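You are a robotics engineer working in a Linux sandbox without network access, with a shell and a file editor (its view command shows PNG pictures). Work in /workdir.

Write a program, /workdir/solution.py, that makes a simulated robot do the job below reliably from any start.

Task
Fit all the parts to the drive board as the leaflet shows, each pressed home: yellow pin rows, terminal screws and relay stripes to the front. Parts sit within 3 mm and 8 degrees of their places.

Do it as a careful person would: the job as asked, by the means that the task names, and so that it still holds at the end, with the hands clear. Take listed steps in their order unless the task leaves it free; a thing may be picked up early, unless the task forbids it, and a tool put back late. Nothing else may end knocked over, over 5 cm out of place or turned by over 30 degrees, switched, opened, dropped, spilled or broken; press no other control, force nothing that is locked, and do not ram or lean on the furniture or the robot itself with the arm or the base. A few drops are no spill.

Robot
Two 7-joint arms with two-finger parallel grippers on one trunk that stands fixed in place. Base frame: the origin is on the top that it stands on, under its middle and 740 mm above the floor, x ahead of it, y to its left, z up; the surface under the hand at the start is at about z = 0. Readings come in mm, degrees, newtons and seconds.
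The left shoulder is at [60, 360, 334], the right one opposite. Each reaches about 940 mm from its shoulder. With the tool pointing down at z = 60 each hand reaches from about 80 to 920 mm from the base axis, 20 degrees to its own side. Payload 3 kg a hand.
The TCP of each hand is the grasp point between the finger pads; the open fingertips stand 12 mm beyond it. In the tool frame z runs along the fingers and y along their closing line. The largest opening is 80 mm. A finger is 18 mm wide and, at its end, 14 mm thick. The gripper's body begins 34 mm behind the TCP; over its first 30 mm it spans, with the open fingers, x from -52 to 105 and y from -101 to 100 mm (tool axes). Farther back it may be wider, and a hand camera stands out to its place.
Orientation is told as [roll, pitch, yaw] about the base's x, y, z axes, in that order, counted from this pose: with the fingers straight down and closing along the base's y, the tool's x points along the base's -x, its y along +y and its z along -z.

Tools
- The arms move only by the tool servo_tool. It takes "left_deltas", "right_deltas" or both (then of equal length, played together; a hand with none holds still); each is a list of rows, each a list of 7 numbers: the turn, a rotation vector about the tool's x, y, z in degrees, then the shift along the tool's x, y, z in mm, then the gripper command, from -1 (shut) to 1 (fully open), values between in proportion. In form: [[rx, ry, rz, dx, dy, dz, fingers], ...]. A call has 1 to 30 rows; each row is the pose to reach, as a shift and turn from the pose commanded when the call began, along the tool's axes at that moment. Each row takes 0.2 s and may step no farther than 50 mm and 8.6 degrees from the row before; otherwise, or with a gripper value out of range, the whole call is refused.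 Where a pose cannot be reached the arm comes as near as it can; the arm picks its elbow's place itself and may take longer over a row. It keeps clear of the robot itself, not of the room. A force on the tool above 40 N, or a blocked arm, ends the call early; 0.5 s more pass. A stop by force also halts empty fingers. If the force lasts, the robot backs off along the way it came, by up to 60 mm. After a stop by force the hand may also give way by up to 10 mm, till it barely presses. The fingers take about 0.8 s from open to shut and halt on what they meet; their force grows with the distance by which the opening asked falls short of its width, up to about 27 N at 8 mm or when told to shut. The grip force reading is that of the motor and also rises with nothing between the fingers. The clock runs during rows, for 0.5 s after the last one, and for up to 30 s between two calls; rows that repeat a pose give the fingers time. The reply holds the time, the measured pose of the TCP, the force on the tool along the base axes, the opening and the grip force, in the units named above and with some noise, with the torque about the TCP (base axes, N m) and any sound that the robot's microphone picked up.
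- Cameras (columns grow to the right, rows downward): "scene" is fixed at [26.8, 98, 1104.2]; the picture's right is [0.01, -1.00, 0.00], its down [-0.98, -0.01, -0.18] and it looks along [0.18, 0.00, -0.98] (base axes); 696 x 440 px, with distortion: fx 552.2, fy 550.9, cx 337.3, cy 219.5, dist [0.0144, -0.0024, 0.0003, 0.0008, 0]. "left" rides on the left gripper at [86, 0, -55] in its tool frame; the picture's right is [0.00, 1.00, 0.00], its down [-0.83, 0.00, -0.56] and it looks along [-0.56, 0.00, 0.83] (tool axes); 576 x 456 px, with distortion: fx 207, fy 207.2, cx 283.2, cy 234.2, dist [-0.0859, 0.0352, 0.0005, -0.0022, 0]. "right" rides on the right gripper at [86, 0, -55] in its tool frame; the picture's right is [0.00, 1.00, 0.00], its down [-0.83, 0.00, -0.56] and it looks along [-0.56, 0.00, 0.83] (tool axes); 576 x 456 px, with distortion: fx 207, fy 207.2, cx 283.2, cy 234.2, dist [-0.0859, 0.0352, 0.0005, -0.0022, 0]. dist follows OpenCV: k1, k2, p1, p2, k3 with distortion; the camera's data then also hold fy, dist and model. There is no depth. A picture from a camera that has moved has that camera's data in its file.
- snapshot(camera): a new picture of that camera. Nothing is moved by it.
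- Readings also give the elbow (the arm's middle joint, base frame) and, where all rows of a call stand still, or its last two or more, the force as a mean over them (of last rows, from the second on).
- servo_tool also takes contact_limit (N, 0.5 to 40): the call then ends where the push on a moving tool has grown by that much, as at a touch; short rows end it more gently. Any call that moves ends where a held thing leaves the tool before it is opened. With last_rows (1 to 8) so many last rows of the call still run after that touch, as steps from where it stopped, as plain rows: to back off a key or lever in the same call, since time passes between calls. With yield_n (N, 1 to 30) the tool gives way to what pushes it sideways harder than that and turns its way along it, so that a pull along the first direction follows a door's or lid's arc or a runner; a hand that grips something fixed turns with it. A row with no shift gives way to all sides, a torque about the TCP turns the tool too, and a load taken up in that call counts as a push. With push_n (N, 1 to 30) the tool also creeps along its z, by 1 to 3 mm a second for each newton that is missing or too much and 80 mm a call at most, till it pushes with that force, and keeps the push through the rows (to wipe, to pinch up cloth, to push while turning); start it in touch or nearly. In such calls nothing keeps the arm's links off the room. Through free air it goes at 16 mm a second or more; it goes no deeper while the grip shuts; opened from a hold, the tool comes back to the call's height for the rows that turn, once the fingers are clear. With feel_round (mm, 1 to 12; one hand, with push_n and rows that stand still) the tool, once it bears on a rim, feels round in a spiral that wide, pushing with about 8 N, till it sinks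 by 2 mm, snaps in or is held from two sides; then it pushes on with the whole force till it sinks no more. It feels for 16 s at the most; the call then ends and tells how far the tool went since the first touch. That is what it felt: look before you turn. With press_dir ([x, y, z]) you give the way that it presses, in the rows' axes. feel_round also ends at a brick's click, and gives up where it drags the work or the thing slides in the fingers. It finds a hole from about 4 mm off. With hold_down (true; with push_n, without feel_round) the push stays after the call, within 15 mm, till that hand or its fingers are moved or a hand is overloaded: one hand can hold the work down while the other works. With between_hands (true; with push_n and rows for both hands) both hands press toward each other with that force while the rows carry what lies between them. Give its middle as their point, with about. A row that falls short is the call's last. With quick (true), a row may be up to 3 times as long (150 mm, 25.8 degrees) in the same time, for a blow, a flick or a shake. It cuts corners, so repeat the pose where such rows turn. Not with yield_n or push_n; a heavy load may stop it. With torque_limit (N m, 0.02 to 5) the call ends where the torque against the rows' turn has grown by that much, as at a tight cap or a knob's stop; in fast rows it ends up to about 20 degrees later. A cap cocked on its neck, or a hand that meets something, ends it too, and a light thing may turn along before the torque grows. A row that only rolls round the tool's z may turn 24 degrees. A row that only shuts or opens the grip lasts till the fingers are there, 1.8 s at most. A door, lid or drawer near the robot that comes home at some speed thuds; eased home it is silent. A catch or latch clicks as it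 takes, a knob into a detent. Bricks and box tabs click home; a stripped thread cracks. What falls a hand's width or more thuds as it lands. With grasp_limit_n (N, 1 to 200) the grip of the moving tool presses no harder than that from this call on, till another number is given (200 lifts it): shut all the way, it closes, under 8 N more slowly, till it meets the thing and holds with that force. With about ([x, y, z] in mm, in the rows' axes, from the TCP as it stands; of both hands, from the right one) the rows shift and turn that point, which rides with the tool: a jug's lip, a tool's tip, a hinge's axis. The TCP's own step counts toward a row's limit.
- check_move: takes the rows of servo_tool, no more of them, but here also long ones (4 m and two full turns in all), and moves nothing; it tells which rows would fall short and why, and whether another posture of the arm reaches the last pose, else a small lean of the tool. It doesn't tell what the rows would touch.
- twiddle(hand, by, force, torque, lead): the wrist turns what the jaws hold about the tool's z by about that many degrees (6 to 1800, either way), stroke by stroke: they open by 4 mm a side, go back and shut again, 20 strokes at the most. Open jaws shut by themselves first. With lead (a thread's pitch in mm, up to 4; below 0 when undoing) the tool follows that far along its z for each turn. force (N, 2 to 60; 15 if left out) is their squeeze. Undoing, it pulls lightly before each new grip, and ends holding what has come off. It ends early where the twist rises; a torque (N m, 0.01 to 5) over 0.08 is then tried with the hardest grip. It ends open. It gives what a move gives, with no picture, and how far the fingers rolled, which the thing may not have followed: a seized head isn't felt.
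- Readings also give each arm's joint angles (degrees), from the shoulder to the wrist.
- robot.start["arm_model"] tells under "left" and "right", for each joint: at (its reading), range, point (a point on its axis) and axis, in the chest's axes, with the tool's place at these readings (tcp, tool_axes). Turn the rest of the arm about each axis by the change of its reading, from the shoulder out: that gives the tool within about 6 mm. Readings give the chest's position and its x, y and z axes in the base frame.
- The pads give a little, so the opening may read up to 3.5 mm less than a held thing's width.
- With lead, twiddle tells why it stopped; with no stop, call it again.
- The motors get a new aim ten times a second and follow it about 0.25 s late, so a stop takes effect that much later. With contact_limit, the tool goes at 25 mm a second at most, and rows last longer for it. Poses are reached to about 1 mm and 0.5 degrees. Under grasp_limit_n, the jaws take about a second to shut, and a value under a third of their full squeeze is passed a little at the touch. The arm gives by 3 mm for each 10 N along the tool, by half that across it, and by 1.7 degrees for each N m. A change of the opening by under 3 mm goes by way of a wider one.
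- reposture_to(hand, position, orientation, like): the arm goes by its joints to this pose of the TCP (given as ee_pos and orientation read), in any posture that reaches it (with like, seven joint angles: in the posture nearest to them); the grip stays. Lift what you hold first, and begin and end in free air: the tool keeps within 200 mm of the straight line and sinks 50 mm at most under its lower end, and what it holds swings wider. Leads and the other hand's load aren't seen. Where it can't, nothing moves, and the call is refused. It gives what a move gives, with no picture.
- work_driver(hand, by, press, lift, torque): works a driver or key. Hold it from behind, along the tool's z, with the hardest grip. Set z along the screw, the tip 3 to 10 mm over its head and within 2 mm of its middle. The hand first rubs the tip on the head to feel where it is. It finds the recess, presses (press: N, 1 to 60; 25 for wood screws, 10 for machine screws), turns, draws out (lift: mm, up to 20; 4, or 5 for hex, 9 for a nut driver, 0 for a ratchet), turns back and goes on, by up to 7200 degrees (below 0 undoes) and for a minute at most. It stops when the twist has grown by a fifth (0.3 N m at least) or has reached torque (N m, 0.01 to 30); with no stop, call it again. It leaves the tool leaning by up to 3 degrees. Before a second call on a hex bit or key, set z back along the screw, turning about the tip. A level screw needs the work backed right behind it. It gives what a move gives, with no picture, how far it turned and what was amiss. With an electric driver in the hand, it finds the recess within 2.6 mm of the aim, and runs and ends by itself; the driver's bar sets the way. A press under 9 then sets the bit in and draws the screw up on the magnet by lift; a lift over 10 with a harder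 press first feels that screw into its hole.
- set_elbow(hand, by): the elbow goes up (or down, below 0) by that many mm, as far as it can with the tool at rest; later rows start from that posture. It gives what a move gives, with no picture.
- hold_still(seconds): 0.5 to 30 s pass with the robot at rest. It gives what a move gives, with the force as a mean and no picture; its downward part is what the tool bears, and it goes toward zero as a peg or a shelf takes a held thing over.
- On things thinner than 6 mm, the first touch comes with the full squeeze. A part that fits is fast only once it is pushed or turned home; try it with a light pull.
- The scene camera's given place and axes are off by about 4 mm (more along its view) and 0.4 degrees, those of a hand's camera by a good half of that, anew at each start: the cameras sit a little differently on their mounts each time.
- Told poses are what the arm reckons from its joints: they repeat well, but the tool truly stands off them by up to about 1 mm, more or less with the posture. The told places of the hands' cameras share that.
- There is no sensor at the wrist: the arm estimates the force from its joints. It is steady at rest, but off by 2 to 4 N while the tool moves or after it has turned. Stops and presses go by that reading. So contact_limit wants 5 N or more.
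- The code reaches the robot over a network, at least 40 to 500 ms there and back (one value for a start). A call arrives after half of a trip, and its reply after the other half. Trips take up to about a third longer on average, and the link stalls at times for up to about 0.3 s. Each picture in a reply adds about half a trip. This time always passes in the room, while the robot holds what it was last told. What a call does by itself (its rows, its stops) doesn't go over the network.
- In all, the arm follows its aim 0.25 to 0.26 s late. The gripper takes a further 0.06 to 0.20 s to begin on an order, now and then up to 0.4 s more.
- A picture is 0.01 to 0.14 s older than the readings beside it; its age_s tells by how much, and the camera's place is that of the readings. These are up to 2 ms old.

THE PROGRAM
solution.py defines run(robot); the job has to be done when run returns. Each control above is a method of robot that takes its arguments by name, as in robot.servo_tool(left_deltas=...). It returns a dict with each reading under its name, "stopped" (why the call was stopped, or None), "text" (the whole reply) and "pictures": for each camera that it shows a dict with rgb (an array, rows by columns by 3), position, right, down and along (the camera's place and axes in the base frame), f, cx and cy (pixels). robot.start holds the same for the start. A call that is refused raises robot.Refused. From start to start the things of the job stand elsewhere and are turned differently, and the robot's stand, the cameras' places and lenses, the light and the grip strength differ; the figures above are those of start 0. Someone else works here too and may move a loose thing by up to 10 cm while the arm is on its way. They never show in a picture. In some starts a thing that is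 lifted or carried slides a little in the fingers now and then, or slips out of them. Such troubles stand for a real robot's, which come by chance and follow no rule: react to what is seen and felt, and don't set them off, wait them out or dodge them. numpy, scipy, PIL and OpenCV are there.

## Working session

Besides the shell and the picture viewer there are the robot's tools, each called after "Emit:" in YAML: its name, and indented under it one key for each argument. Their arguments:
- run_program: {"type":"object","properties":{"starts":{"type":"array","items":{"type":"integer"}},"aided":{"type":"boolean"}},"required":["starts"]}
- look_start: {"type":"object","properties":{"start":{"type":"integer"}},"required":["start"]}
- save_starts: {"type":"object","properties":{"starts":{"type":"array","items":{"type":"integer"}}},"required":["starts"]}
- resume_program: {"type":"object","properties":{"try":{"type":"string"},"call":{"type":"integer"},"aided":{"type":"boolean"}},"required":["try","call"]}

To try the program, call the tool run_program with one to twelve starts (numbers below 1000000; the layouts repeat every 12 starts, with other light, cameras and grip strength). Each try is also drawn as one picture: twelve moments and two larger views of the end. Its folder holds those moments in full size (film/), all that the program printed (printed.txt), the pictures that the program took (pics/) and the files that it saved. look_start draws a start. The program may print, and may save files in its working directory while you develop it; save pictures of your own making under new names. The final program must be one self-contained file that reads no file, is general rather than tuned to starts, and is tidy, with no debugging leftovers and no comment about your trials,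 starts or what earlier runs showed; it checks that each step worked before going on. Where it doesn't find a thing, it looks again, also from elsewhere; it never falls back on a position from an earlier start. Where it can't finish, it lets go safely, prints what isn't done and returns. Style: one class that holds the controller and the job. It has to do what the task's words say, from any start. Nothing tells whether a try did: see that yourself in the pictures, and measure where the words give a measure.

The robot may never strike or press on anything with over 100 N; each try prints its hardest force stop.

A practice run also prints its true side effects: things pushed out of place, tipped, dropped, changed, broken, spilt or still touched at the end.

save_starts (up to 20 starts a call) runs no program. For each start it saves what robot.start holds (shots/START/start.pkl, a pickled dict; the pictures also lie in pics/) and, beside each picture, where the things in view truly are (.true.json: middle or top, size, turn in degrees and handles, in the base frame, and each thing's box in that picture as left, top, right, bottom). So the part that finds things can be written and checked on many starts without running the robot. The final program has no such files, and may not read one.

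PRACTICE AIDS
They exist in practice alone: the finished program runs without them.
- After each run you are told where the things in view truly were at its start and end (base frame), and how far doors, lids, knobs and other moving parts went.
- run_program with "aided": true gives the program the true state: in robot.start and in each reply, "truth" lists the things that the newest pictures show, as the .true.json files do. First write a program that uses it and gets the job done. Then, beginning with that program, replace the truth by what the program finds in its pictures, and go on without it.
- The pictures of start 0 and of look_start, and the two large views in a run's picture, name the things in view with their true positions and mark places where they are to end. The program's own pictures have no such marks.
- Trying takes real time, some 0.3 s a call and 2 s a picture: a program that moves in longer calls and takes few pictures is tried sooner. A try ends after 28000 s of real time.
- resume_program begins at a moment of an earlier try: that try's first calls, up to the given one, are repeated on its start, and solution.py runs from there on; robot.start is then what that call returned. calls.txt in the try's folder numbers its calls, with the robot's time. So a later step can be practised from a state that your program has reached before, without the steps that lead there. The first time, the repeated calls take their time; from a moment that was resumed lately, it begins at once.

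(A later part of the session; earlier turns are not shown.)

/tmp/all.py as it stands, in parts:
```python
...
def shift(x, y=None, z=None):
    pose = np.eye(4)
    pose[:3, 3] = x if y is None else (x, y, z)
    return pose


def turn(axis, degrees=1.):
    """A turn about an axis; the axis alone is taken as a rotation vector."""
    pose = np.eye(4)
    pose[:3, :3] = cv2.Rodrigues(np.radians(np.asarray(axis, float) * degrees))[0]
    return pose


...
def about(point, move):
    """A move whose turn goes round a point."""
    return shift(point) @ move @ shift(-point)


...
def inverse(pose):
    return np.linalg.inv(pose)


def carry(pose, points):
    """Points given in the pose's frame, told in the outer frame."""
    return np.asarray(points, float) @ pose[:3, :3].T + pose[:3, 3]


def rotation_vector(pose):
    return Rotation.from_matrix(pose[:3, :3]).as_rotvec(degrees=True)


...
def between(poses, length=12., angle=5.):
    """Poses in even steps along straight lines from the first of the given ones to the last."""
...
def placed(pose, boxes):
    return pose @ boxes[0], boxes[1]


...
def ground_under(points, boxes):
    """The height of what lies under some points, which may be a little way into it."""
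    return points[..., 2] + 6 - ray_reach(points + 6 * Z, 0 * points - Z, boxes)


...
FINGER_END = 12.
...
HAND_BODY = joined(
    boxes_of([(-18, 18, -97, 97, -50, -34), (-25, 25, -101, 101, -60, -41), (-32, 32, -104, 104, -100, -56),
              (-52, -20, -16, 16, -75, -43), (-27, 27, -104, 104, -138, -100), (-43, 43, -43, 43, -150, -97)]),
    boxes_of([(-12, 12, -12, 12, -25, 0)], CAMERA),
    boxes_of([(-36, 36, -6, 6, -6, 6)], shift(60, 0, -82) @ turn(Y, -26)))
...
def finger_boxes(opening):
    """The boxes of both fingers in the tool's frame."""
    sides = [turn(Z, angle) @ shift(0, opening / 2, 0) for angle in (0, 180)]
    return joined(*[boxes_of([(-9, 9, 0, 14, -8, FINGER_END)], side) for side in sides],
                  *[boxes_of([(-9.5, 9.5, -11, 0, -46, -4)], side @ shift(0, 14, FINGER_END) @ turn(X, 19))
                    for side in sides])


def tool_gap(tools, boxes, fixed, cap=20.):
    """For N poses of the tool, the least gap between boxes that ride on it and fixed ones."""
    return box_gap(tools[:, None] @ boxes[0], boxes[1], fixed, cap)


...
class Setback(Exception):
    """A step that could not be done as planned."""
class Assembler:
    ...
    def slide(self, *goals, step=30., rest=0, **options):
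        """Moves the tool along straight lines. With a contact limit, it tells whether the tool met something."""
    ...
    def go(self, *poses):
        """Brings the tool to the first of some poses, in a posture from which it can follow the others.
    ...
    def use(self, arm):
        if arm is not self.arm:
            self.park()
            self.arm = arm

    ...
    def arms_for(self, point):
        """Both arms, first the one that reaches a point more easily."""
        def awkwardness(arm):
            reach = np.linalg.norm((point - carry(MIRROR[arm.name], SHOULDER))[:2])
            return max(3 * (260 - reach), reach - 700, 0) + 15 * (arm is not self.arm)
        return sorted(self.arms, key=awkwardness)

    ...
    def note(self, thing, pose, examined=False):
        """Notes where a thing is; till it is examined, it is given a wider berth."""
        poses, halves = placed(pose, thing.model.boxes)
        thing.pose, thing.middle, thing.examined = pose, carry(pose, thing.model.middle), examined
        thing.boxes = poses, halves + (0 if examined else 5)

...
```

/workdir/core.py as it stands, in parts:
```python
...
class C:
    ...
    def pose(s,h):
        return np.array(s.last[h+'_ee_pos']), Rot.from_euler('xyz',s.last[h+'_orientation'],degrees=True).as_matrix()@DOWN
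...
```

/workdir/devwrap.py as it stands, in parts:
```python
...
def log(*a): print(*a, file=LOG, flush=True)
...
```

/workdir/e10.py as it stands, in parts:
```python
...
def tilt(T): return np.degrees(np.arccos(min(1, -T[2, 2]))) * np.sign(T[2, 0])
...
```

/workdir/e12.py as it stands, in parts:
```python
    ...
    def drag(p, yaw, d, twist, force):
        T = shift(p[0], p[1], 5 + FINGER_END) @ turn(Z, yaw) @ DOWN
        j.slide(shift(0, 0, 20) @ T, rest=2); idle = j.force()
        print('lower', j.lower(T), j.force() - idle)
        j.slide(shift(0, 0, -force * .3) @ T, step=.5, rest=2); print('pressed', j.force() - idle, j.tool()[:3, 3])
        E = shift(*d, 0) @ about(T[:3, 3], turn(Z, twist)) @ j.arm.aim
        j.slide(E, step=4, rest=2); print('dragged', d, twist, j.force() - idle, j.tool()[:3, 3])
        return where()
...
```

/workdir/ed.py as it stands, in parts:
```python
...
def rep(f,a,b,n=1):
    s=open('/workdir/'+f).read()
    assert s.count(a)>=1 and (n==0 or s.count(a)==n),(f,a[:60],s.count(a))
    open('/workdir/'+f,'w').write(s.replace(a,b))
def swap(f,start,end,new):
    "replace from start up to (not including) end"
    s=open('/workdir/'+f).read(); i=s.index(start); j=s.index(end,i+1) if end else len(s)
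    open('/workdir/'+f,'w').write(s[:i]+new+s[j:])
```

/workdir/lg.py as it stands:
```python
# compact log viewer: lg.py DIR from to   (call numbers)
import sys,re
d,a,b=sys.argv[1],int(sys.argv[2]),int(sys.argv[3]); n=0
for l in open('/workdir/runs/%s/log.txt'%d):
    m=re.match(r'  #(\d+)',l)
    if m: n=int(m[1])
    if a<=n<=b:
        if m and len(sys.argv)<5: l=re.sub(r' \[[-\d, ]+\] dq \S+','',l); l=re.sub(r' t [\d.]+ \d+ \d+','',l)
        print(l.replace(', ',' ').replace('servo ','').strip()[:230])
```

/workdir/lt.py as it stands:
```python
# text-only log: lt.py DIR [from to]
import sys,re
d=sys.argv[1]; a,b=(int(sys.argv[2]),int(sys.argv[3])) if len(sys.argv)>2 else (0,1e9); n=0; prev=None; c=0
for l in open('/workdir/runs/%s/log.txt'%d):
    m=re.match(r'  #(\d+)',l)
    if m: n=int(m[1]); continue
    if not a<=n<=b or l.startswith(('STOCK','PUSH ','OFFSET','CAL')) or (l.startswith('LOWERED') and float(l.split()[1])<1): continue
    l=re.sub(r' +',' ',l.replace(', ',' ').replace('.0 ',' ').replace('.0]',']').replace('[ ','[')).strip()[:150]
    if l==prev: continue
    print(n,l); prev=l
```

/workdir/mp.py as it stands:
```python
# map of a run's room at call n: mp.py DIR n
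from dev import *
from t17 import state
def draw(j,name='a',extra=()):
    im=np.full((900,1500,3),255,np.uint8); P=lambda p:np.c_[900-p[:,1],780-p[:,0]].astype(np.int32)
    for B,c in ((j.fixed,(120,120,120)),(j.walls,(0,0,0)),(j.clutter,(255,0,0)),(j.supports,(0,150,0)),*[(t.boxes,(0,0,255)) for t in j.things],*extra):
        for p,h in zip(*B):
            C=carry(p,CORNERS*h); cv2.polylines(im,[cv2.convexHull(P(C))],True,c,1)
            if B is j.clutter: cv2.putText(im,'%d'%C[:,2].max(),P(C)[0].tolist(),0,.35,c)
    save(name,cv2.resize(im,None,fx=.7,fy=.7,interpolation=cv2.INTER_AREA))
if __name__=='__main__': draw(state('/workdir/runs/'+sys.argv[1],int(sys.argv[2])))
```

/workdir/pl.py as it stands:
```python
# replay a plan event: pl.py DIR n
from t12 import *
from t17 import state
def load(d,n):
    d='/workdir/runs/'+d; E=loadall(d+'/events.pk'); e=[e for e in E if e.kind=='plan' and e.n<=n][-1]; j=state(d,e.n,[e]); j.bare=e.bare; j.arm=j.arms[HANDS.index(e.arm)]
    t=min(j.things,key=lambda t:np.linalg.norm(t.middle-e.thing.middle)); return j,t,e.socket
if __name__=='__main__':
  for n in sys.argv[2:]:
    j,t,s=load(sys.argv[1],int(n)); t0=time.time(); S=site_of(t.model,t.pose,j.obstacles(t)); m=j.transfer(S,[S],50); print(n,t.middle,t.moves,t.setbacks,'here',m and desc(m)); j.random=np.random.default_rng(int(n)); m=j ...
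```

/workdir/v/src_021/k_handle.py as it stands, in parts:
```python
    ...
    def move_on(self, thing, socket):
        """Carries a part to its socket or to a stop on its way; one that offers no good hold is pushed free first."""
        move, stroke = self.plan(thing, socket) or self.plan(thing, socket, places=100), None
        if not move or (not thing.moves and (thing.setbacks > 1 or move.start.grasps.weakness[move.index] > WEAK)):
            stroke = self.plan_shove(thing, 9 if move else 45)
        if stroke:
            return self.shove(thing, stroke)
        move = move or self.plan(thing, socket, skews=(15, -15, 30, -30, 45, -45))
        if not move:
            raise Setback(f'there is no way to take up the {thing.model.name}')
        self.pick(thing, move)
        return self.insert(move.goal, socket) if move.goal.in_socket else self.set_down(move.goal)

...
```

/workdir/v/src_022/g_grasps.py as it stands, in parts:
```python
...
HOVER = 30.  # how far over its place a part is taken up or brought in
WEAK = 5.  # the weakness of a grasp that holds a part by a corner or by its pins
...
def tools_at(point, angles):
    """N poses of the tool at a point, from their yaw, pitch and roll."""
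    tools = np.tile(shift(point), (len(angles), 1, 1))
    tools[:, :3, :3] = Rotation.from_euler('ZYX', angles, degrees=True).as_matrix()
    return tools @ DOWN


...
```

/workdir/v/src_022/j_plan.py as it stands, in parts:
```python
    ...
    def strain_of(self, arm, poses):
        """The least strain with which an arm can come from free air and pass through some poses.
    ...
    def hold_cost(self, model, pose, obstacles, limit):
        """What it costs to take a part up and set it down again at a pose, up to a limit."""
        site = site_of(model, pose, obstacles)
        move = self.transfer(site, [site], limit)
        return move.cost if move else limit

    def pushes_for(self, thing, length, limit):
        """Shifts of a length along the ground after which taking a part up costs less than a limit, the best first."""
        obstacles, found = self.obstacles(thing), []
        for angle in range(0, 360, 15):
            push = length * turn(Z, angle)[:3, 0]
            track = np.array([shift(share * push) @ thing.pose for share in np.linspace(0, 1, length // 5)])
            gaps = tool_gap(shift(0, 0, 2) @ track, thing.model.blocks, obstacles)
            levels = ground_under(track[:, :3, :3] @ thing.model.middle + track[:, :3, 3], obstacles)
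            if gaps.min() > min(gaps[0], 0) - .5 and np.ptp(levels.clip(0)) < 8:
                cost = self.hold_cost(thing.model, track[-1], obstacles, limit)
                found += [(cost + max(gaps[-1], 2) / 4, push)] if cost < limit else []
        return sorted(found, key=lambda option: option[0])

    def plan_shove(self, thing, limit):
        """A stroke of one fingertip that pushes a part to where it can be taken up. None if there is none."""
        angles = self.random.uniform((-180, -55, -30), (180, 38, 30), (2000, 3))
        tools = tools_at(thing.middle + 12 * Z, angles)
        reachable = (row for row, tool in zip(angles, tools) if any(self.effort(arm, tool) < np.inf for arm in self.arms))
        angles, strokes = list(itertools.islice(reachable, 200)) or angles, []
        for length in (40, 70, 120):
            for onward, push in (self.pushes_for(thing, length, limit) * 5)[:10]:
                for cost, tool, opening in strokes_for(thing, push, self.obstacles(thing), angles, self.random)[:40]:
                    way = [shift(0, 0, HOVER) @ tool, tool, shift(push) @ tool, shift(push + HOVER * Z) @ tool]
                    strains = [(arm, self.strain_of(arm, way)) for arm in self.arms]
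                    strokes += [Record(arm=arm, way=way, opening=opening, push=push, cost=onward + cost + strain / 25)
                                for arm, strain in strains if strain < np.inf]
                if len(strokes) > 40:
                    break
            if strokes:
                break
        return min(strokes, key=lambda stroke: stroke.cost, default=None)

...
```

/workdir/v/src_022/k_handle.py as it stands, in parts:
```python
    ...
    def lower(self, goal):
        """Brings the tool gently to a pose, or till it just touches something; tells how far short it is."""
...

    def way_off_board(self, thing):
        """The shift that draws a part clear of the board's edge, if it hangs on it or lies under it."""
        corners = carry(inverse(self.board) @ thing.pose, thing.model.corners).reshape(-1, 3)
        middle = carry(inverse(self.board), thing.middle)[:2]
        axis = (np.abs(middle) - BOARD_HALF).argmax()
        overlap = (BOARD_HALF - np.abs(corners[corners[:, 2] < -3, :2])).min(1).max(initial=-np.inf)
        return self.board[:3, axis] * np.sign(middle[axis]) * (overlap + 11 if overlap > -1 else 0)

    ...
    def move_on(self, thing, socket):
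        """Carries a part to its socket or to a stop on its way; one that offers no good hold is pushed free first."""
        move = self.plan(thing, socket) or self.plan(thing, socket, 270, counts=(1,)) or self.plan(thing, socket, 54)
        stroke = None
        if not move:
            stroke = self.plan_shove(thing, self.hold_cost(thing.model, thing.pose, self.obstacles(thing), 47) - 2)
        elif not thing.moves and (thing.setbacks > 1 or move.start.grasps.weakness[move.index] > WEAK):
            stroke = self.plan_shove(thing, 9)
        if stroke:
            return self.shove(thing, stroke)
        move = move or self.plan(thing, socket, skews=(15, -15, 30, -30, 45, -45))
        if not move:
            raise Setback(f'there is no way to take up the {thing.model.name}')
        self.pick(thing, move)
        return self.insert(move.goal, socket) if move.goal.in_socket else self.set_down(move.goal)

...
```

```bash
cd /workdir; cat ed.py; python3 - <<'E'
from ed import *
swap('src/j_plan.py','    def pushes_for(','    def plan_shove(','''    def pushes_for(self, thing, length, limit):
        """Shifts of a length along the ground after which taking a part up costs less than a limit, the best first."""
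        obstacles, found = self.obstacles(thing), []
        for angle in range(0, 360, 15):
            push = length * turn(Z, angle)[:3, 0]
            track = np.array([shift(share * push) @ thing.pose for share in np.linspace(0, 1, length // 5)])
            fall = fall_along(thing.model, track, obstacles)
            cost = self.hold_cost(thing.model, track[-1], obstacles, limit) if fall < 8 else limit
            found += [(cost + fall / 4, push)] if cost < limit else []
        return sorted(found, key=lambda option: option[0])

    def plan_drag(self, thing, limit):
        """A stroke of the shut fingertips that draws and turns a part to where it can be taken up, or None."""
        obstacles, best = self.obstacles(thing), None
        for start, end in itertools.islice(drags_for(thing, obstacles, self.random), 150):
            way = [shift(0, 0, HOVER) @ start, start, end, shift(0, 0, HOVER) @ end]
            onward = self.hold_cost(thing.model, end @ inverse(start) @ thing.pose, obstacles, limit)
            for arm in self.arms_for(thing.middle):
                if onward < limit and self.strain_of(arm, way) < 150:
                    best, limit = Record(arm=arm, way=way), .9 * onward
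        return best

''')
open('src/g_grasps.py','a').write('''

def fall_along(model, track, obstacles):
    """How far the ground falls under a part that slides through some poses; endless where something is in the way."""
    gaps = tool_gap(shift(0, 0, 2) @ track, model.blocks, obstacles)
    levels = ground_under(track[:, :3, :3] @ model.middle + track[:, :3, 3], obstacles)
    return np.ptp(levels.clip(0)) if gaps.min() > min(gaps[0], 0) - .5 else np.inf


def drags_for(thing, obstacles, random):
    """First and last poses of shut fingertips that bear on a part and draw it over level ground, if it rests there."""
    model, centre = thing.model, carry(thing.pose, thing.model.centre)
    blocks, heights = placed(thing.pose, model.blocks), carry(thing.pose, model.corners)[..., 2]
    resting = (model.rests @ thing.pose[2, :3]).max() > .99 and abs(heights.min() - ground_under(centre, obstacles)) < 2
    lean, lifts = 25 * (np.ptp(heights) < 15), np.array([shift(0, 0, lift) for lift in np.arange(25, 0, -.3)])
    trials = random.uniform((0, -lean, 0, 10, -100), (360, lean, 360, 120, 100), (2000 * resting, 5))
    for yaw, pitch, heading, length, twist in trials:
        tool = tools_at(centre, [(yaw, pitch, 0)])[0]
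        tools = lifts @ tool @ shift(np.clip(60 * tool[2, 0], -8, 8), 0, -FINGER_END)
        start = tools[(tool_gap(tools, finger_boxes(0), blocks, 1) <= 0).argmax()]
        end = shift(length * turn(Z, heading)[:3, 0]) @ about(centre, turn(Z, twist)) @ start
        track = np.array([start, *between([start, end], 5., 8.)])
        if (tool_gap(track, HAND_BODY, obstacles, 5).min() > 4 and tool_gap(track, finger_boxes(0), obstacles, 2).min() > 1
                and fall_along(model, track @ inverse(start) @ thing.pose, obstacles) < 1):
            yield start, end
''')
rep('src/k_handle.py','''    def way_off_board(''','''    def drag(self, thing, stroke):
        _, start, end, _ = stroke.way
        self.use(stroke.arm)
        self.arm.opening = 0.
        self.go(*stroke.way)
        if self.lower(start) < 2.5:
            self.slide(shift(0, 0, -2.5) @ self.arm.aim, step=.5)
            self.slide(end @ inverse(start) @ self.arm.aim, step=4, contact_limit=12)
            self.note(thing, self.tool() @ inverse(start) @ thing.pose)
        self.slide(shift(0, 0, HOVER) @ self.arm.aim, step=8)
        if thing.examined:
            raise Setback(f'the fingers did not get to the {thing.model.name}')

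    def way_off_board(''')
swap('src/k_handle.py','        stroke = None\n','        move = move or self.plan(thing, socket, skews','''        if not move or (not thing.moves and (thing.setbacks > 1 or move.start.grasps.weakness[move.index] > WEAK)):
            limit = 9 if move else self.hold_cost(thing.model, thing.pose, self.obstacles(thing), 47) - 2
            for plan, carry_out in ((self.plan_drag, self.drag), (self.plan_shove, self.shove)):
                stroke = plan(thing, limit)
                if stroke:
                    return carry_out(thing, stroke)
''')
E
cat > a.py <<'E'
from pl import *
import re,glob
from multiprocessing import Pool
def f(a):
    d,n=a
    j,t,s=load(d,n+1); t0=time.time(); j.random=np.random.default_rng(n)
    h=j.hold_cost(t.model,t.pose,j.obstacles(t),47)
    k=j.plan_drag(t,max(9,h-2)); o=''
    if k:
        M=k.way[2]@inverse(k.way[1]); P=M@t.pose; o='%s -> %s tw%.0f t%.0f hold %.1f'%(k.arm.name,carry(P,t.model.middle).round(),rotation_vector(M)[2],tilt(k.way[1]),j.hold_cost(t.model,P,j.obstacles(t),47))
    print(d,n,t.model.name[:10],t.middle.round(),'hold %.1f'%h,o,'%.0fs'%(time.time()-t0),flush=True)
if __name__=='__main__':
    A=[('022_start134',578),('022_start134',561),('022_start134',501),('022_start132',125),('022_start132',392),('022_start132',456),('022_start136',733),('022_start138',624),('022_start139',554),('022_start139',578),('022_start139',866),('022_start139',997),('022_start139',1051),('022_start139',1242),('022_start139',1288),('022_start140',540),('022_start140',808),('022_start141',467),('022_start141',669),('021_start131',194),('021_start131',259),('021_start125',233),('021_start123',287)]
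    Pool(2).map(f,A,1)
E
timeout 570 python3 a.py
```

```text
import sys
def rep(f,a,b,n=1):
    s=open('/workdir/'+f).read()
    assert s.count(a)>=1 and (n==0 or s.count(a)==n),(f,a[:60],s.count(a))
    open('/workdir/'+f,'w').write(s.replace(a,b))
def swap(f,start,end,new):
    "replace from start up to (not including) end"
    s=open('/workdir/'+f).read(); i=s.index(start); j=s.index(end,i+1) if end else len(s)
    open('/workdir/'+f,'w').write(s[:i]+new+s[j:])
022_start134 561 blue blade [412. 191.   5.] hold 6.6  1s
022_start134 578 blue blade [419. 226.   2.] hold 47.0 right -> [428. 198.   2.] tw-79 t19 hold 2.5 6s
022_start134 501 yellow bla [287. -14.   2.] hold 12.2 right -> [257. -29.   2.] tw-26 t-12 hold 2.5 7s
022_start132 392 red driver [442. 452.  11.] hold 47.0 left -> [455. 475.  11.] tw4 t0 hold 1.4 8s
022_start132 456 yellow bla [417.  45.   2.] hold 47.0 left -> [426. 102.   2.] tw64 t24 hold 2.6 5s
022_start136 733 red blade  [161. 161.   3.] hold 47.0 right -> [128. 133.   3.] tw-68 t11 hold 2.4 7s
022_start138 624 blue blade [457. 148.   2.] hold 47.0 right -> [439. 142.   2.] tw46 t5 hold 2.7 6s
022_start132 125 white radi [194. 424.   5.] hold 47.0  38s
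022_start139 554 red driver [377. 337.  11.] hold 47.0  12s
022_start139 578 red driver [386. 350.   7.] hold 47.0 right -> [370. 236.   7.] tw-31 t0 hold 3.0 15s
022_start139 997 orange ter [416. 294.   9.] hold 47.0  7s
022_start139 1051 orange ter [411. 272.  10.] hold 47.0  7s
022_start139 866 red blade  [ 42. 219.   2.] hold 47.0 right -> [ 65. 176.   2.] tw1 t-22 hold 4.0 29s
022_start139 1288 green term [449. -75.  10.] hold 47.0  9s
022_start140 540 red driver [382. 742.  -0.] hold 47.0  1s
022_start140 808 blue blade [348.  93.  17.] hold 6.1 right -> [327.  50.  17.] tw-50 t-7 hold 2.4 4s
022_start141 467 red driver [394. 635.   6.] hold 10.4  0s
022_start141 669 red blade  [111. 175.   2.] hold 47.0 right -> [197.  99.   2.] tw14 t-18 hold 2.7 9s
022_start139 1242 green term [148. 256.   9.] hold 3.7  91s
021_start131 194 white radi [145. 521.   6.] hold 47.0  155s
021_start131 259 purple gyr [139. 478.   5.] hold 47.0  102s
021_start123 287 blue proce [320. 485.  12.] hold 47.0  2s
021_start125 233 purple gyr [131. 468.   6.] hold 47.0  117s
```

```bash
cd /workdir; python3 - <<'E'
from ed import *
swap('src/j_plan.py','        obstacles, best = self.obstacles(thing), None\n        for start, end in','    def plan_shove(','''        obstacles, best = self.obstacles(thing), None
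        strokes = (Record(arm=arm, way=way) for way in itertools.islice(drags_for(thing, obstacles, self.random), 200)
                   for arm in self.arms_for(thing.middle) if self.strain_of(arm, way) < 150)
        for stroke in itertools.islice(strokes, 80):
            cost = self.hold_cost(thing.model, stroke.way[2] @ inverse(stroke.way[1]) @ thing.pose, obstacles, limit)
            if cost < limit:
                best, limit = stroke, .9 * cost
        return best

''')
rep('src/g_grasps.py','''            yield start, end
''','''            yield [shift(0, 0, HOVER) @ start, start, end, shift(0, 0, HOVER) @ end]
''')
rep('src/g_grasps.py','"""First and last poses of shut fingertips that bear on a part and draw it over level ground, if it rests there."""','"""Ways of the shut fingertips that come down on a part and draw it over level ground, if it rests there."""')
E
timeout 570 python3 a.py
```

```text
022_start134 561 blue blade [412. 191.   5.] hold 6.6  1s
022_start134 578 blue blade [419. 226.   2.] hold 47.0 right -> [428. 198.   2.] tw-79 t19 hold 2.5 7s
022_start134 501 yellow bla [287. -14.   2.] hold 12.2 right -> [257. -29.   2.] tw-26 t-12 hold 2.5 11s
022_start132 125 white radi [194. 424.   5.] hold 47.0  6s
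022_start132 456 yellow bla [417.  45.   2.] hold 47.0 left -> [426. 102.   2.] tw64 t24 hold 2.6 6s
022_start132 392 red driver [442. 452.  11.] hold 47.0 left -> [455. 475.  11.] tw4 t0 hold 1.4 9s
022_start136 733 red blade  [161. 161.   3.] hold 47.0 right -> [128. 133.   3.] tw-68 t11 hold 2.4 7s
022_start138 624 blue blade [457. 148.   2.] hold 47.0 right -> [439. 142.   2.] tw46 t5 hold 2.7 9s
022_start139 554 red driver [377. 337.  11.] hold 47.0  13s
022_start139 578 red driver [386. 350.   7.] hold 47.0 right -> [370. 236.   7.] tw-31 t0 hold 3.0 15s
022_start139 866 red blade  [ 42. 219.   2.] hold 47.0 right -> [ 65. 176.   2.] tw1 t-22 hold 4.0 9s
022_start139 997 orange ter [416. 294.   9.] hold 47.0  7s
022_start139 1051 orange ter [411. 272.  10.] hold 47.0  6s
022_start139 1242 green term [148. 256.   9.] hold 3.7  9s
022_start139 1288 green term [449. -75.  10.] hold 47.0  9s
022_start140 540 red driver [382. 742.  -0.] hold 47.0  1s
022_start141 467 red driver [394. 635.   6.] hold 10.4  0s
022_start140 808 blue blade [348.  93.  17.] hold 6.1 right -> [327.  50.  17.] tw-50 t-7 hold 2.4 6s
022_start141 669 red blade  [111. 175.   2.] hold 47.0 right -> [197.  99.   2.] tw14 t-18 hold 2.7 9s
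021_start131 194 white radi [145. 521.   6.] hold 47.0  8s
021_start131 259 purple gyr [139. 478.   5.] hold 47.0  7s
021_start123 287 blue proce [320. 485.  12.] hold 47.0  2s
021_start125 233 purple gyr [131. 468.   6.] hold 47.0  8s
```

```bash
cd /workdir; python3 lg.py 022_start141 398 420 | cut -c1-200; python3 lg.py 022_start137 332 344 | cut -c1-200
```

```text
#398 r 2 [300.5 425.1 110.3] [17.0 -26.4 40.4] F [1.4 0.1 -4.4] w 0.0 31.0
#399 repos r 0 [422.7 306.6 200.6] [2.0 -19.0 142.2] F [1.0 1.8 0.9] w 0.0 31.1
#400 repos r 0 [194.5 402.1 102.3] [-21.5 -30.9 -155.5] F [1.5 2.0 0.9] w 0.0 30.5
#401 r 1 [195.0 402.2 85.2] [-21.5 -31.0 -155.7] F [0.0 0.3 0.3] w 0.0 30.8
#403 r 3 [205.4 363.0 74.3] [-22.3 -37.0 -169.3] F [-1.3 2.8 -0.7] w 0.0 30.6
FIT red driver module e1.1 c0.9 r0.32 a0 rest [247.8 398.5  10.7] [-89.2   0. ] TRUE [248.0 398.0 11.0] -89.0 0
PLAN right x c9.8 w4.6 width 9.0 G [-2.  -2.1 34.3] [15 0.1 s110]>[15 1.9 s13] SOCKET
#405 r 3 [205.9 362.5 134.1] [-22.2 -36.9 -169.2] F [0.5 1.2 -0.1] w 36.1 0.1
#406 repos r 0 [447.6 303.5 313.8] [0.9 -2.0 20.6] F [0.1 -1.2 -2.4] w 36.1 0.1
#407 repos r 0 [245.0 400.4 93.7] [0.1 15.0 0.9] F [0.7 -2.5 -1.0] w 36.1 0.0
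#408 r 1 [246.2 400.4 65.3] [0.1 15.0 0.8] F [-0.1 -2.5 -1.8] w 36.1 0.1
AGAIN  d [ 0.1 -0.   0. ] r [ 0.2  0.  -0.8] e1.3 c1.0 [247.7 398.5  10.7] [-88.4   0. ] TRUE [248.0 398.0 11.0] -89.0 0
#410 r 11 [246.0 400.2 35.6] [0.1 15.0 0.8] F [1.1 -0.7 1.3] w 36.1 0.1
LOWERED 0.2
#411 r 1 [245.9 400.4 36.3] [0.1 15.0 0.8] F [1.4 0.8 2.5] w 0.0 31.0 stopped in row 1 (right hand): the force on the tool passed its limit at 40 N (the readings are from after the stop); the commande
SETBACK the right arm stopped: stopped in row 1 (right hand): the force on the tool passed its limit at 40 N (the readings are from after the stop); the commanded pose is now the measured one
#412 r 3 [246.5 400.1 95.6] [0.0 15.0 0.8] F [0.8 0.0 -0.8] w 0.0 30.5
#413 repos r 0 [394.1 351.3 185.4] [2.9 5.7 11.4] F [0.2 -0.1 -1.5] w 0.0 31.0
#414 repos r 0 [317.2 399.1 96.2] [-3.9 -25.4 41.0] F [2.3 3.0 -1.4] w 0.0 31.5
#415 r 2 [317.4 399.1 57.7] [-3.9 -25.4 40.8] F [2.9 0.8 -1.1] w 0.0 30.8
#417 r 2 [317.4 398.7 96.8] [-3.9 -25.3 40.8] F [0.4 3.0 -1.1] w 0.0 30.7
#418 repos r 0 [320.2 390.6 142.5] [-5.5 -18.9 147.2] F [-0.6 3.1 0.7] w 0.0 31.1
#419 repos r 0 [217.9 437.3 96.0] [-16.9 -27.5 171.7] F [-0.6 5.3 0.7] w 0.0 31.2
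#420 r 2 [217.3 437.9 58.7] [-16.9 -27.6 171.6] F [0.3 2.5 0.4] w 0.0 31.1
#333 l 4 [277.9 306.6 53.2] [-0.1 -3.6 90.1] F [0.6 1.2 -0.2] w 24.4 45.0
#334 l 4 [277.5 307.9 50.6] [0.2 -3.2 90.1] F [1.5 0.8 -0.8] w 24.4 44.9
PUSH 10 0
#335 l 6 [277.9 307.8 48.1] [0.1 -3.2 90.1] F [0.3 -0.8 4.3] w 24.4 44.9
#336 l 5 [278.0 307.9 46.9] [0.1 -3.2 90.0] F [0.9 -1.0 9.2] w 24.4 44.7
#337 l 4 [278.0 308.1 45.8] [0.0 -3.2 90.1] F [1.8 -1.0 13.0] w 24.4 45.4
#338 l 4 [277.9 307.7 44.8] [-0.1 -3.3 90.1] F [3.6 1.7 11.8] w 24.4 44.4
#339 l 4 [277.9 307.8 43.3] [0.0 -3.4 90.1] F [1.7 -1.7 16.5] w 24.4 44.8  {'heard': 'snap'}
#340 l 6 [277.9 307.8 43.2] [-0.1 -3.5 90.1] F [1.6 -1.0 1.9] w 24.4 45.5 stopped in row 6 (left hand): the force on the tool passed its limit at 40 N (the readings are from after the stop); the comma
#341 l 1 [277.9 307.8 43.2] [-0.1 -3.5 90.1] F [0.8 -1.0 1.6] w 24.4 45.0
PUSHED 7.4 snap
#342 l 1 [277.8 307.8 43.2] [-0.1 -3.5 90.1] F [-0.2 -0.4 -0.1] w 32.4 0.0
#343 l 4 [278.0 307.9 73.6] [-0.1 -3.5 90.1] F [-0.1 -0.1 -0.3] w 32.4 0.1
#344 l 2 [277.5 308.0 113.3] [-0.2 -3.6 90.0] F [-0.1 0.1 -0.4] w 32.4 0.0
```

```bash
cd /workdir; python3 lt.py 022_start139 980 1140 | cut -c1-170; python3 mp.py 022_start139 997
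```

```text
997 FIT orange terminal plug e2.1 c1.5 r0.86 a0 rest [416.1 293.9 9.4] [129.6 179.3] TRUE [416 294 10] 130 180
997 NUDGE orange terminal plug [416.1 293.9 9.4] right [-35. -60.6 0. ] c23.3 o79 t-22
1014 FIT orange terminal plug e0 c0 r0.00 a19 [383.2 232.1 -10.2] [165.1 129.7] TRUE [411 272 10] 135 180
1014 SETBACK the orange terminal plug is not where it was seen
1041 FIT orange terminal plug e1.5 c1.6 r0.91 a0 rest [411. 271.9 9.8] [134.9 179.3] TRUE [411 272 10] 135 180
1051 FIT orange terminal plug e1.6 c1.6 r0.86 a0 rest [411. 272. 9.9] [135.5 179.3] TRUE [411 272 10] 135 180
1051 NUDGE orange terminal plug [411. 272. 9.9] right [-34.6 -20. 0. ] c29.9 o74 t-23
1074 FIT orange terminal plug e1.5 c1.7 r0.87 a0 rest [409.5 268.2 10.2] [137. 179.3] TRUE [410 268 10] 137 180
1078 FIT orange terminal plug e1.6 c1.6 r0.91 a0 rest [409.8 268.2 10. ] [138.6 179.3] TRUE [410 268 10] 137 180
1078 NUDGE orange terminal plug [409.8 268.2 10. ] right [-34.6 -20. 0. ] c25.4 o79 t-27
1097 FIT orange terminal plug e0.9 c0.1 r0.98 a0 rest [409.9 258.7 4.9] [54.6 90. ] TRUE [408 262 10] 141 180
1101 FIT orange terminal plug e1.8 c1.7 r0.93 a0 rest [407.6 262.3 9.5] [139.6 179.3] TRUE [408 262 10] 141 180
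1101 NUDGE orange terminal plug [407.6 262.3 9.5] right [-28.3 -28.3 0. ] c22.3 o79 t-26
1116 FIT orange terminal plug e2 c1.6 r0.95 a0 rest [401.3 244.9 9.7] [149.1 179.3] TRUE [402 245 10] 148 180
1120 FIT orange terminal plug e1.7 c1.6 r0.93 a0 rest [401.3 245.1 10. ] [148.2 179.3] TRUE [402 245 10] 148 180
1120 PLAN right y c38.3 w3.8 width 7 G [12.1 0. -3.7] [35 2.9 s19]>[35 0.6 s20] @[232 16 35] t179
1122 AGAIN d [-0.1 0.2 -0. ] r [0.6 -0. -0.8] e2 c1.5 [401.1 244.9 10. ] [149.2 179.3] TRUE [402 245 10] 148 180
1127 AGAIN held d [-0. 0.2 -0. ] r [-0. 1.3 0. ] e0.7 c1.5 [231.9 14.7 54.2] [133.7 178.5] TRUE [232 15 54] 133 180
1137 FIT orange terminal plug e1.7 c1.7 r0.81 a0 rest [231.6 15.9 24.7] [132.3 179.3] TRUE [232 15 25] 133 180
1137 PLAN right y c24.8 w2.4 width 12.7 G [11.3 -0.4 4.4] [-35 1 s29]>[55 2.7 s35] @[238 74 19] t90
1139 AGAIN d [0.1 -0.2 -0.1] r [-0.6 0. -0.9] e3.9 c1.4 [231.3 15.9 24.7] [133.4 179.3] TRUE [232 15 25] 133 180
```

View /workdir/v/a.png

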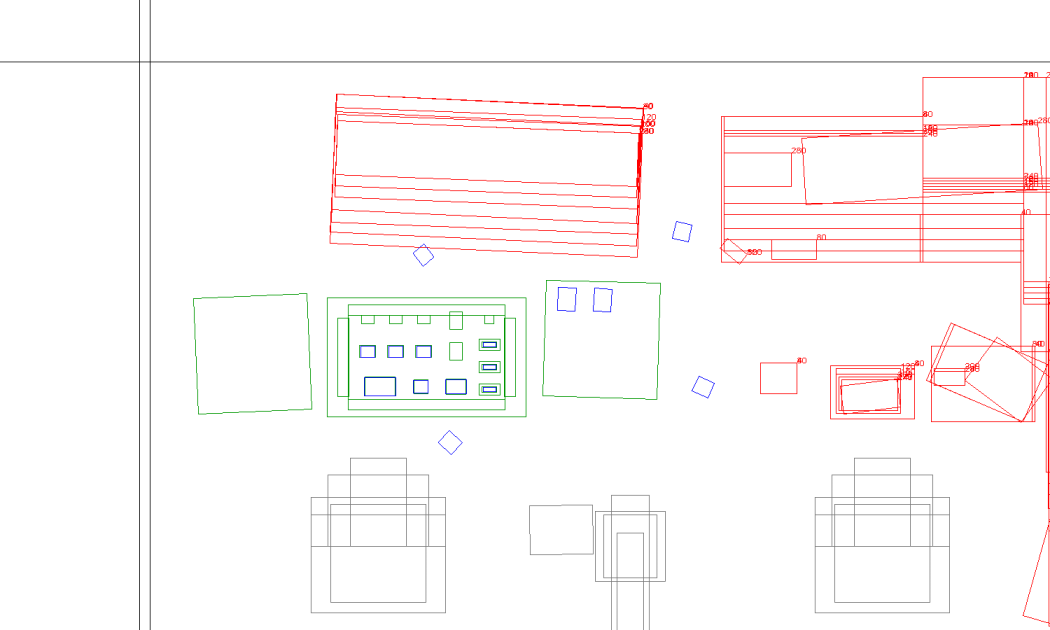

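```bash
cd /workdir; cat > b.py <<'E'
import re,glob,collections
rows=[]
for f in sorted(glob.glob('runs/02[012]_*/log.txt')):
    L=[l for l in open(f) if re.match('PLAN|SETBACK|FIT|FILL|NUDGE',l)]
    for a,b in zip(L,L[1:]):
        if a.startswith('FILL '): name=a.split()[1:3]
        m=re.match(r'PLAN (\w+) (\w) c([\d.]+) w([\d.]+) width ([\d.]+)',a)
        if m: rows.append((float(m[4]),m[2],float(m[5]),' '.join(name),b[8:50].strip() if b.startswith('SETBACK') else '',f[5:17],'SOCKET' in a))
for lo,hi in ((0,1.5),(1.5,2),(2,2.5),(2.5,3),(3,3.5),(3.5,4),(4,5),(5,9)):
    r=[x for x in rows if lo<=x[0]<hi]; print(lo,hi,len(r),dict(collections.Counter(x[4][:28] for x in r if x[4])))
for x in sorted(rows):
    if x[0]>=3.5: print(x)
E
python3 b.py
```

```text
0 1.5 146 {'the right arm stopped: stopp': 1, 'the right arm finds no way t': 1}
1.5 2 78 {'the right arm stopped: stopp': 2, 'the fingers missed the green': 1, 'the left arm finds no way to': 1, 'the left arm stopped: stoppe': 3}
2 2.5 90 {'the red blade fuse has moved': 1, 'the left arm stopped: stoppe': 1, 'the right arm finds no way t': 2, 'the blue processor module ha': 1, 'the right arm stopped: stopp': 2, 'the left arm finds no way th': 2, 'the red driver module has le': 1}
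2.5 3 38 {'the red driver module has mo': 1, 'the fingers missed the yello': 1, 'the fingers missed the purpl': 1, 'the right arm stopped: stopp': 1}
3 3.5 43 {'the blue blade fuse has move': 1}
3.5 4 25 {'the red driver module has mo': 1}
4 5 33 {'the right arm stopped: stopp': 2, 'the fingers missed the green': 1, 'the green terminal plug has ': 1, 'the purple gyro module has m': 1}
5 9 10 {'the fingers missed the blue ': 1, 'the fingers missed the yello': 1}
(3.5, 'x', 18.5, 'blue blade', '', '020_start116', True)
(3.5, 'x', 18.5, 'blue blade', '', '021_start131', True)
(3.5, 'x', 18.5, 'blue blade', '', '022_start132', True)
(3.5, 'x', 18.5, 'blue blade', '', '022_start140', True)
(3.5, 'x', 18.5, 'red blade', '', '020_start114', True)
(3.5, 'x', 18.5, 'red blade', '', '020_start120', True)
(3.5, 'x', 18.5, 'red blade', '', '021_start121', True)
(3.5, 'x', 18.5, 'red blade', '', '022_start132', True)
(3.5, 'x', 18.5, 'yellow blade', '', '021_start123', True)
(3.5, 'x', 18.5, 'yellow blade', '', '021_start125', True)
(3.5, 'x', 18.5, 'yellow blade', '', '021_start127', True)
(3.5, 'x', 18.5, 'yellow blade', '', '022_start137', True)
(3.6, 'x', 18.5, 'blue blade', '', '022_start139', True)
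(3.6, 'x', 18.5, 'blue blade', '', '022_start141', True)
(3.6, 'x', 18.5, 'red blade', '', '021_start130', True)
(3.6, 'x', 18.5, 'red blade', '', '022_start141', True)
(3.6, 'y', 9.0, 'red driver', '', '022_start141', True)
(3.7, 'x', 9.8, 'orange terminal', '', '021_start127', True)
(3.8, 'x', 18.5, 'yellow blade', '', '022_start132', False)
(3.8, 'y', 7.0, 'orange terminal', '', '022_start139', False)
(3.9, 'x', 9.0, 'red driver', '', '020_start114', False)
(3.9, 'x', 9.0, 'red driver', '', '022_start138', False)
(3.9, 'x', 18.5, 'blue blade', '', '021_start121', False)
(3.9, 'x', 20.6, 'red driver', 'the red driver module has moved', '022_start140', False)
(3.9, 'x', 21.0, 'purple gyro', '', '020_start116', True)
(4.0, 'x', 18.5, 'blue blade', '', '022_start138', True)
(4.0, 'x', 18.5, 'red blade', '', '020_start112', True)
(4.0, 'x', 18.5, 'red blade', '', '021_start123', False)
(4.0, 'x', 18.5, 'yellow blade', '', '021_start121', True)
(4.0, 'x', 18.5, 'yellow blade', '', '021_start124', True)
(4.0, 'x', 18.5, 'yellow blade', '', '022_start139', True)
(4.0, 'y', 12.7, 'green terminal', 'the fingers missed the green terminal plug', '022_start139', False)
(4.0, 'y', 12.7, 'green terminal', 'the green terminal plug has moved', '022_start139', False)
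(4.0, 'y', 17.5, 'purple gyro', '', '021_start123', False)
(4.1, 'x', 18.5, 'blue blade', '', '020_start114', False)
(4.1, 'x', 18.5, 'yellow blade', '', '020_start116', True)
(4.1, 'x', 30.0, 'white radio', '', '021_start124', True)
(4.3, 'x', 18.5, 'blue blade', '', '020_start114', True)
(4.3, 'x', 18.5, 'red blade', '', '020_start116', True)
(4.3, 'x', 18.5, 'red blade', '', '022_start140', True)
(4.3, 'x', 21.0, 'purple gyro', '', '021_start129', True)
(4.4, 'x', 18.5, 'blue blade', '', '021_start121', True)
(4.4, 'x', 18.5, 'blue blade', '', '022_start138', False)
(4.4, 'x', 18.5, 'red blade', '', '021_start127', False)
(4.4, 'x', 18.5, 'red blade', '', '022_start136', True)
(4.4, 'x', 18.5, 'yellow blade', '', '021_start131', True)
(4.4, 'x', 21.0, 'purple gyro', '', '022_start141', True)
(4.4, 'x', 21.0, 'purple gyro', 'the purple gyro module has moved', '022_start141', True)
(4.5, 'x', 18.5, 'blue blade', '', '021_start131', False)
(4.5, 'x', 18.5, 'yellow blade', '', '022_start132', True)
(4.6, 'x', 9.0, 'red driver', '', '022_start141', True)
(4.6, 'x', 9.0, 'red driver', 'the right arm stopped: stopped in row 1 (r', '022_start141', True)
(4.6, 'x', 9.0, 'red driver', 'the right arm stopped: stopped in row 15 (', '021_start129', True)
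(4.7, 'x', 18.5, 'blue blade', '', '021_start130', False)
(4.8, 'x', 30.0, 'white radio', '', '022_start132', True)
(4.9, 'x', 18.5, 'yellow blade', '', '022_start136', True)
(4.9, 'x', 18.5, 'yellow blade', '', '022_start138', True)
(4.9, 'x', 30.0, 'white radio', '', '020_start120', True)
(5.0, 'z', 18.7, 'yellow blade', '', '022_start138', False)
(5.2, 'x', 18.5, 'yellow blade', '', '020_start120', False)
(5.4, 'x', 18.5, 'yellow blade', 'the fingers missed the yellow blade fuse', '020_start120', False)
(5.5, 'x', 18.5, 'blue blade', 'the fingers missed the blue blade fuse', '020_start110', False)
(5.5, 'x', 18.5, 'red blade', '', '022_start136', False)
(5.8, 'z', 18.7, 'yellow blade', '', '020_start114', False)
(6.2, 'x', 18.5, 'yellow blade', '', '020_start110', True)
(6.2, 'x', 18.5, 'yellow blade', '', '022_start134', True)
(7.2, 'x', 18.5, 'red driver', '', '020_start116', False)
(7.2, 'x', 18.5, 'red driver', '', '022_start140', False)
```

```bash
cd /workdir; cat one.py; cat t21.py; sed -n '/def move_on/,/def advance/p' src/k_handle.py
```

```text
# kinematic sim of one socket over seeds: one.py L socket_index x y seeds
from t21 import *
def one(seed):
    L,k,x,y=map(int,sys.argv[1:5]); j=sim(L,seed); me=min((t for t in j.things if t.model.name==SOCKETS[k].name),key=lambda t:np.hypot(*(t.middle[:2]-(x,y)))); used=[me]
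    for s in SOCKETS[:k]:
        t=next(t for t in j.things if t.model.name==s.name and not any(t is u for u in used)); used.append(t); t.true=j.home(s); t.snapped=True; j.note(t,t.true,True)
    T=time.time(); r=j.fill(SOCKETS[k]); print(seed,r,j.robot.n,'%.0fs'%(time.time()-T),' '.join(o for o in OUT if o!='!swung')[:600],flush=True)
Pool(2).map(one,range(int(sys.argv[5])),1)
# kinematic run of the whole job on stored worlds: t21.py "range(12)" [seed]
from t12 import *
import dev
class Mock:
    class Refused(Exception): pass
    def __init__(s):
        s.start=dict(start(0)); s.r=dict(s.start); s.q={h:PARKED.copy() for h in HANDS}; s.r['stopped']=None; s.n=0; s.re=0; s.worst=99
        for h in HANDS: s.r[h+'_grip_width']=0; s.upd(h)
        s.start.update({k:v for k,v in s.r.items() if k!='pictures'})
    def upd(s,h):
        s.n+=1; T=arm_shape(h,s.q[h])[0][0]; s.r=dict(s.r,pictures={}); s.r[h+'_joint angles']=s.q[h].tolist(); s.r[h+'_ee_pos']=T[:3,3].round(1).tolist(); s.r[h+'_orientation']=Rotation.from_matrix((T@DOWN)[:3,:3]).as_euler('xyz',degrees=True).round(1).tolist(); return s.r
    def servo_tool(s,**kw):
        h='left' if 'left_deltas' in kw else 'right'; rows=np.array(kw[h+'_deltas']); T=s.job.arm.aim
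        tr=followed(h,s.q[h][None],np.array([T@nudge(r) for r in rows]))[0][0]; s.worst=min(s.worst,s.job.slack(s.job.arm,tr).min())
        s.q[h]=tr[-1]; s.r[h+'_grip_width']=max((rows[-1,6]+1)*40,s.job.w); return s.upd(h)
    def reposture_to(s,hand,like,**kw): s.q[hand]=np.array(like); s.job.arm.held and OUT.append('!swung'); s.re+=1; return s.upd(hand)
OUT=[]
_i=Setback.__init__
def _l(self,*a): OUT.append('!%s(%s)'%(a[0][-24:],'<'.join(f.name for f in __import__('traceback').extract_stack()[-4:-2][::-1]))); _i(self,*a)
Setback.__init__=_l
class Sim(Assembler):
    w=0; failed=()
    def snapshot(s): s.robot.n+=1; return Record(pose=s.tool()@CAMERA)
    def examine(s,t):
        V=[]; m=carry(t.true,t.model.middle)
        for _ in range(3): V.append(s.look_at(np.r_[m[:2],max(m[2],ground_under(m,s.ground(m))+4,4)],85,V,subject=t,arms=s.arms))
        s.note(t,t.true,True)
    def seen_again(s,v,m,p,*a): return Record(pose=p,edges=2,colour=1)
    def board_offset(s,v): return np.zeros(3)
    def take_stock(s,v): pass
    def survey(s): pass
    def doubt(s,t): raise StopIteration
    def pick(s,t,p):
        s.move=p; OUT.append('| '+desc(p)); s.cost+=p.cost+25*bool(p.start.skew or p.start.grasps.weakness[p.index]>4.5); super().pick(t,p)
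    def shove(s,t,k):
        OUT.append('| SHOVE %s %s c%.1f o%.0f t%.0f'%(k.arm.name[0],k.push.round(),k.cost,k.opening,tilt(k.way[1]))); s.cost+=25; super().shove(t,k); t.true=t.pose
    def grip(s,o): s.w=0 if o else float(s.move.start.grasps.width[s.move.index]); super().grip(o)
    def push(s,d): s.slide(shift(0,0,2.5-d)@s.arm.aim); s.robot.n+=6; s.last_sound='snap'; return s.tool()
    def let_go(s,site):
        t=s.arm.held.thing; m=t.model; P=site.pose
        if not site.in_socket and site is not s.move.start:
            up=max(landings_of(m.name),key=lambda l:l[0]@P[2,:3])[1]; Q=about(carry(P,m.middle),leaning(P[:3,:3]@up,Z))@P
            P=shift(0,0,carry(P,m.corners)[...,2].min()-carry(Q,m.corners)[...,2].min())@Q
        t.true=P; super().let_go(site)
    def fill(s,k):
        OUT.clear(); s.cost=0; n=s.robot.n; t0=time.time(); at={id(t):t.middle for t in s.things}
        if id(k) in s.failed: return False
        try: r=super().fill(k)
        except StopIteration: r=False; s.failed+=(id(k),)
        t=min((t for t in s.things if t.model.name==k.name),key=lambda t:np.linalg.norm(t.middle-s.home(k)[:3,3]) if r else -t.setbacks)
        if not r or s.cost>25 or any(o[0]=='!' for o in OUT): s.out.append('L%d %s %s %s %dc %.0fs '%(s.L,k.name[:10],at[id(t)].round().astype(int),'' if r else 'FAIL',s.robot.n-n,time.time()-t0)+' '.join(dict.fromkeys(OUT))[:330])
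        return r
def sim(L,seed=0):
    j=Sim(Mock()); j.robot.job=j; w=W[L]; vars(j).update(vars(w)); j.arm=j.arms[0]; j.L=L; j.out=[]; j.random=np.random.default_rng(seed)
    j.things=[Record(model=model_of(n),snapped=False,merit=9,moves=0,presses=0,setbacks=0,true=p) for n,p in w.parts]
    for t in j.things: j.note(t,t.true)
    return j
def job(L):
    T=time.time(); j=sim(L,int((sys.argv+[0])[2])); j.work()
    print('\n'.join(j.out+['L%d calls %d repost %d slack %.0f time %.0f'%(L,j.robot.n,j.robot.re,j.robot.worst,time.time()-T)]),flush=True)
if __name__=='__main__': Pool(2).map(job,eval(sys.argv[1]),1)
    def move_on(self, thing, socket):
        """Carries a part to its socket or to a stop on its way; one that offers no good hold is pushed free first."""
        move = self.plan(thing, socket) or self.plan(thing, socket, 270, counts=(1,)) or self.plan(thing, socket, 54)
        if not move or (not thing.moves and (thing.setbacks > 1 or move.start.grasps.weakness[move.index] > WEAK)):
            limit = 9 if move else self.hold_cost(thing.model, thing.pose, self.obstacles(thing), 47) - 2
            for plan, carry_out in ((self.plan_drag, self.drag), (self.plan_shove, self.shove)):
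                stroke = plan(thing, limit)
                if stroke:
                    return carry_out(thing, stroke)
        move = move or self.plan(thing, socket, skews=(15, -15, 30, -30, 45, -45))
        if not move:
            raise Setback(f'there is no way to take up the {thing.model.name}')
        self.pick(thing, move)
        return self.insert(move.goal, socket) if move.goal.in_socket else self.set_down(move.goal)

    def advance(self, thing, socket):
```

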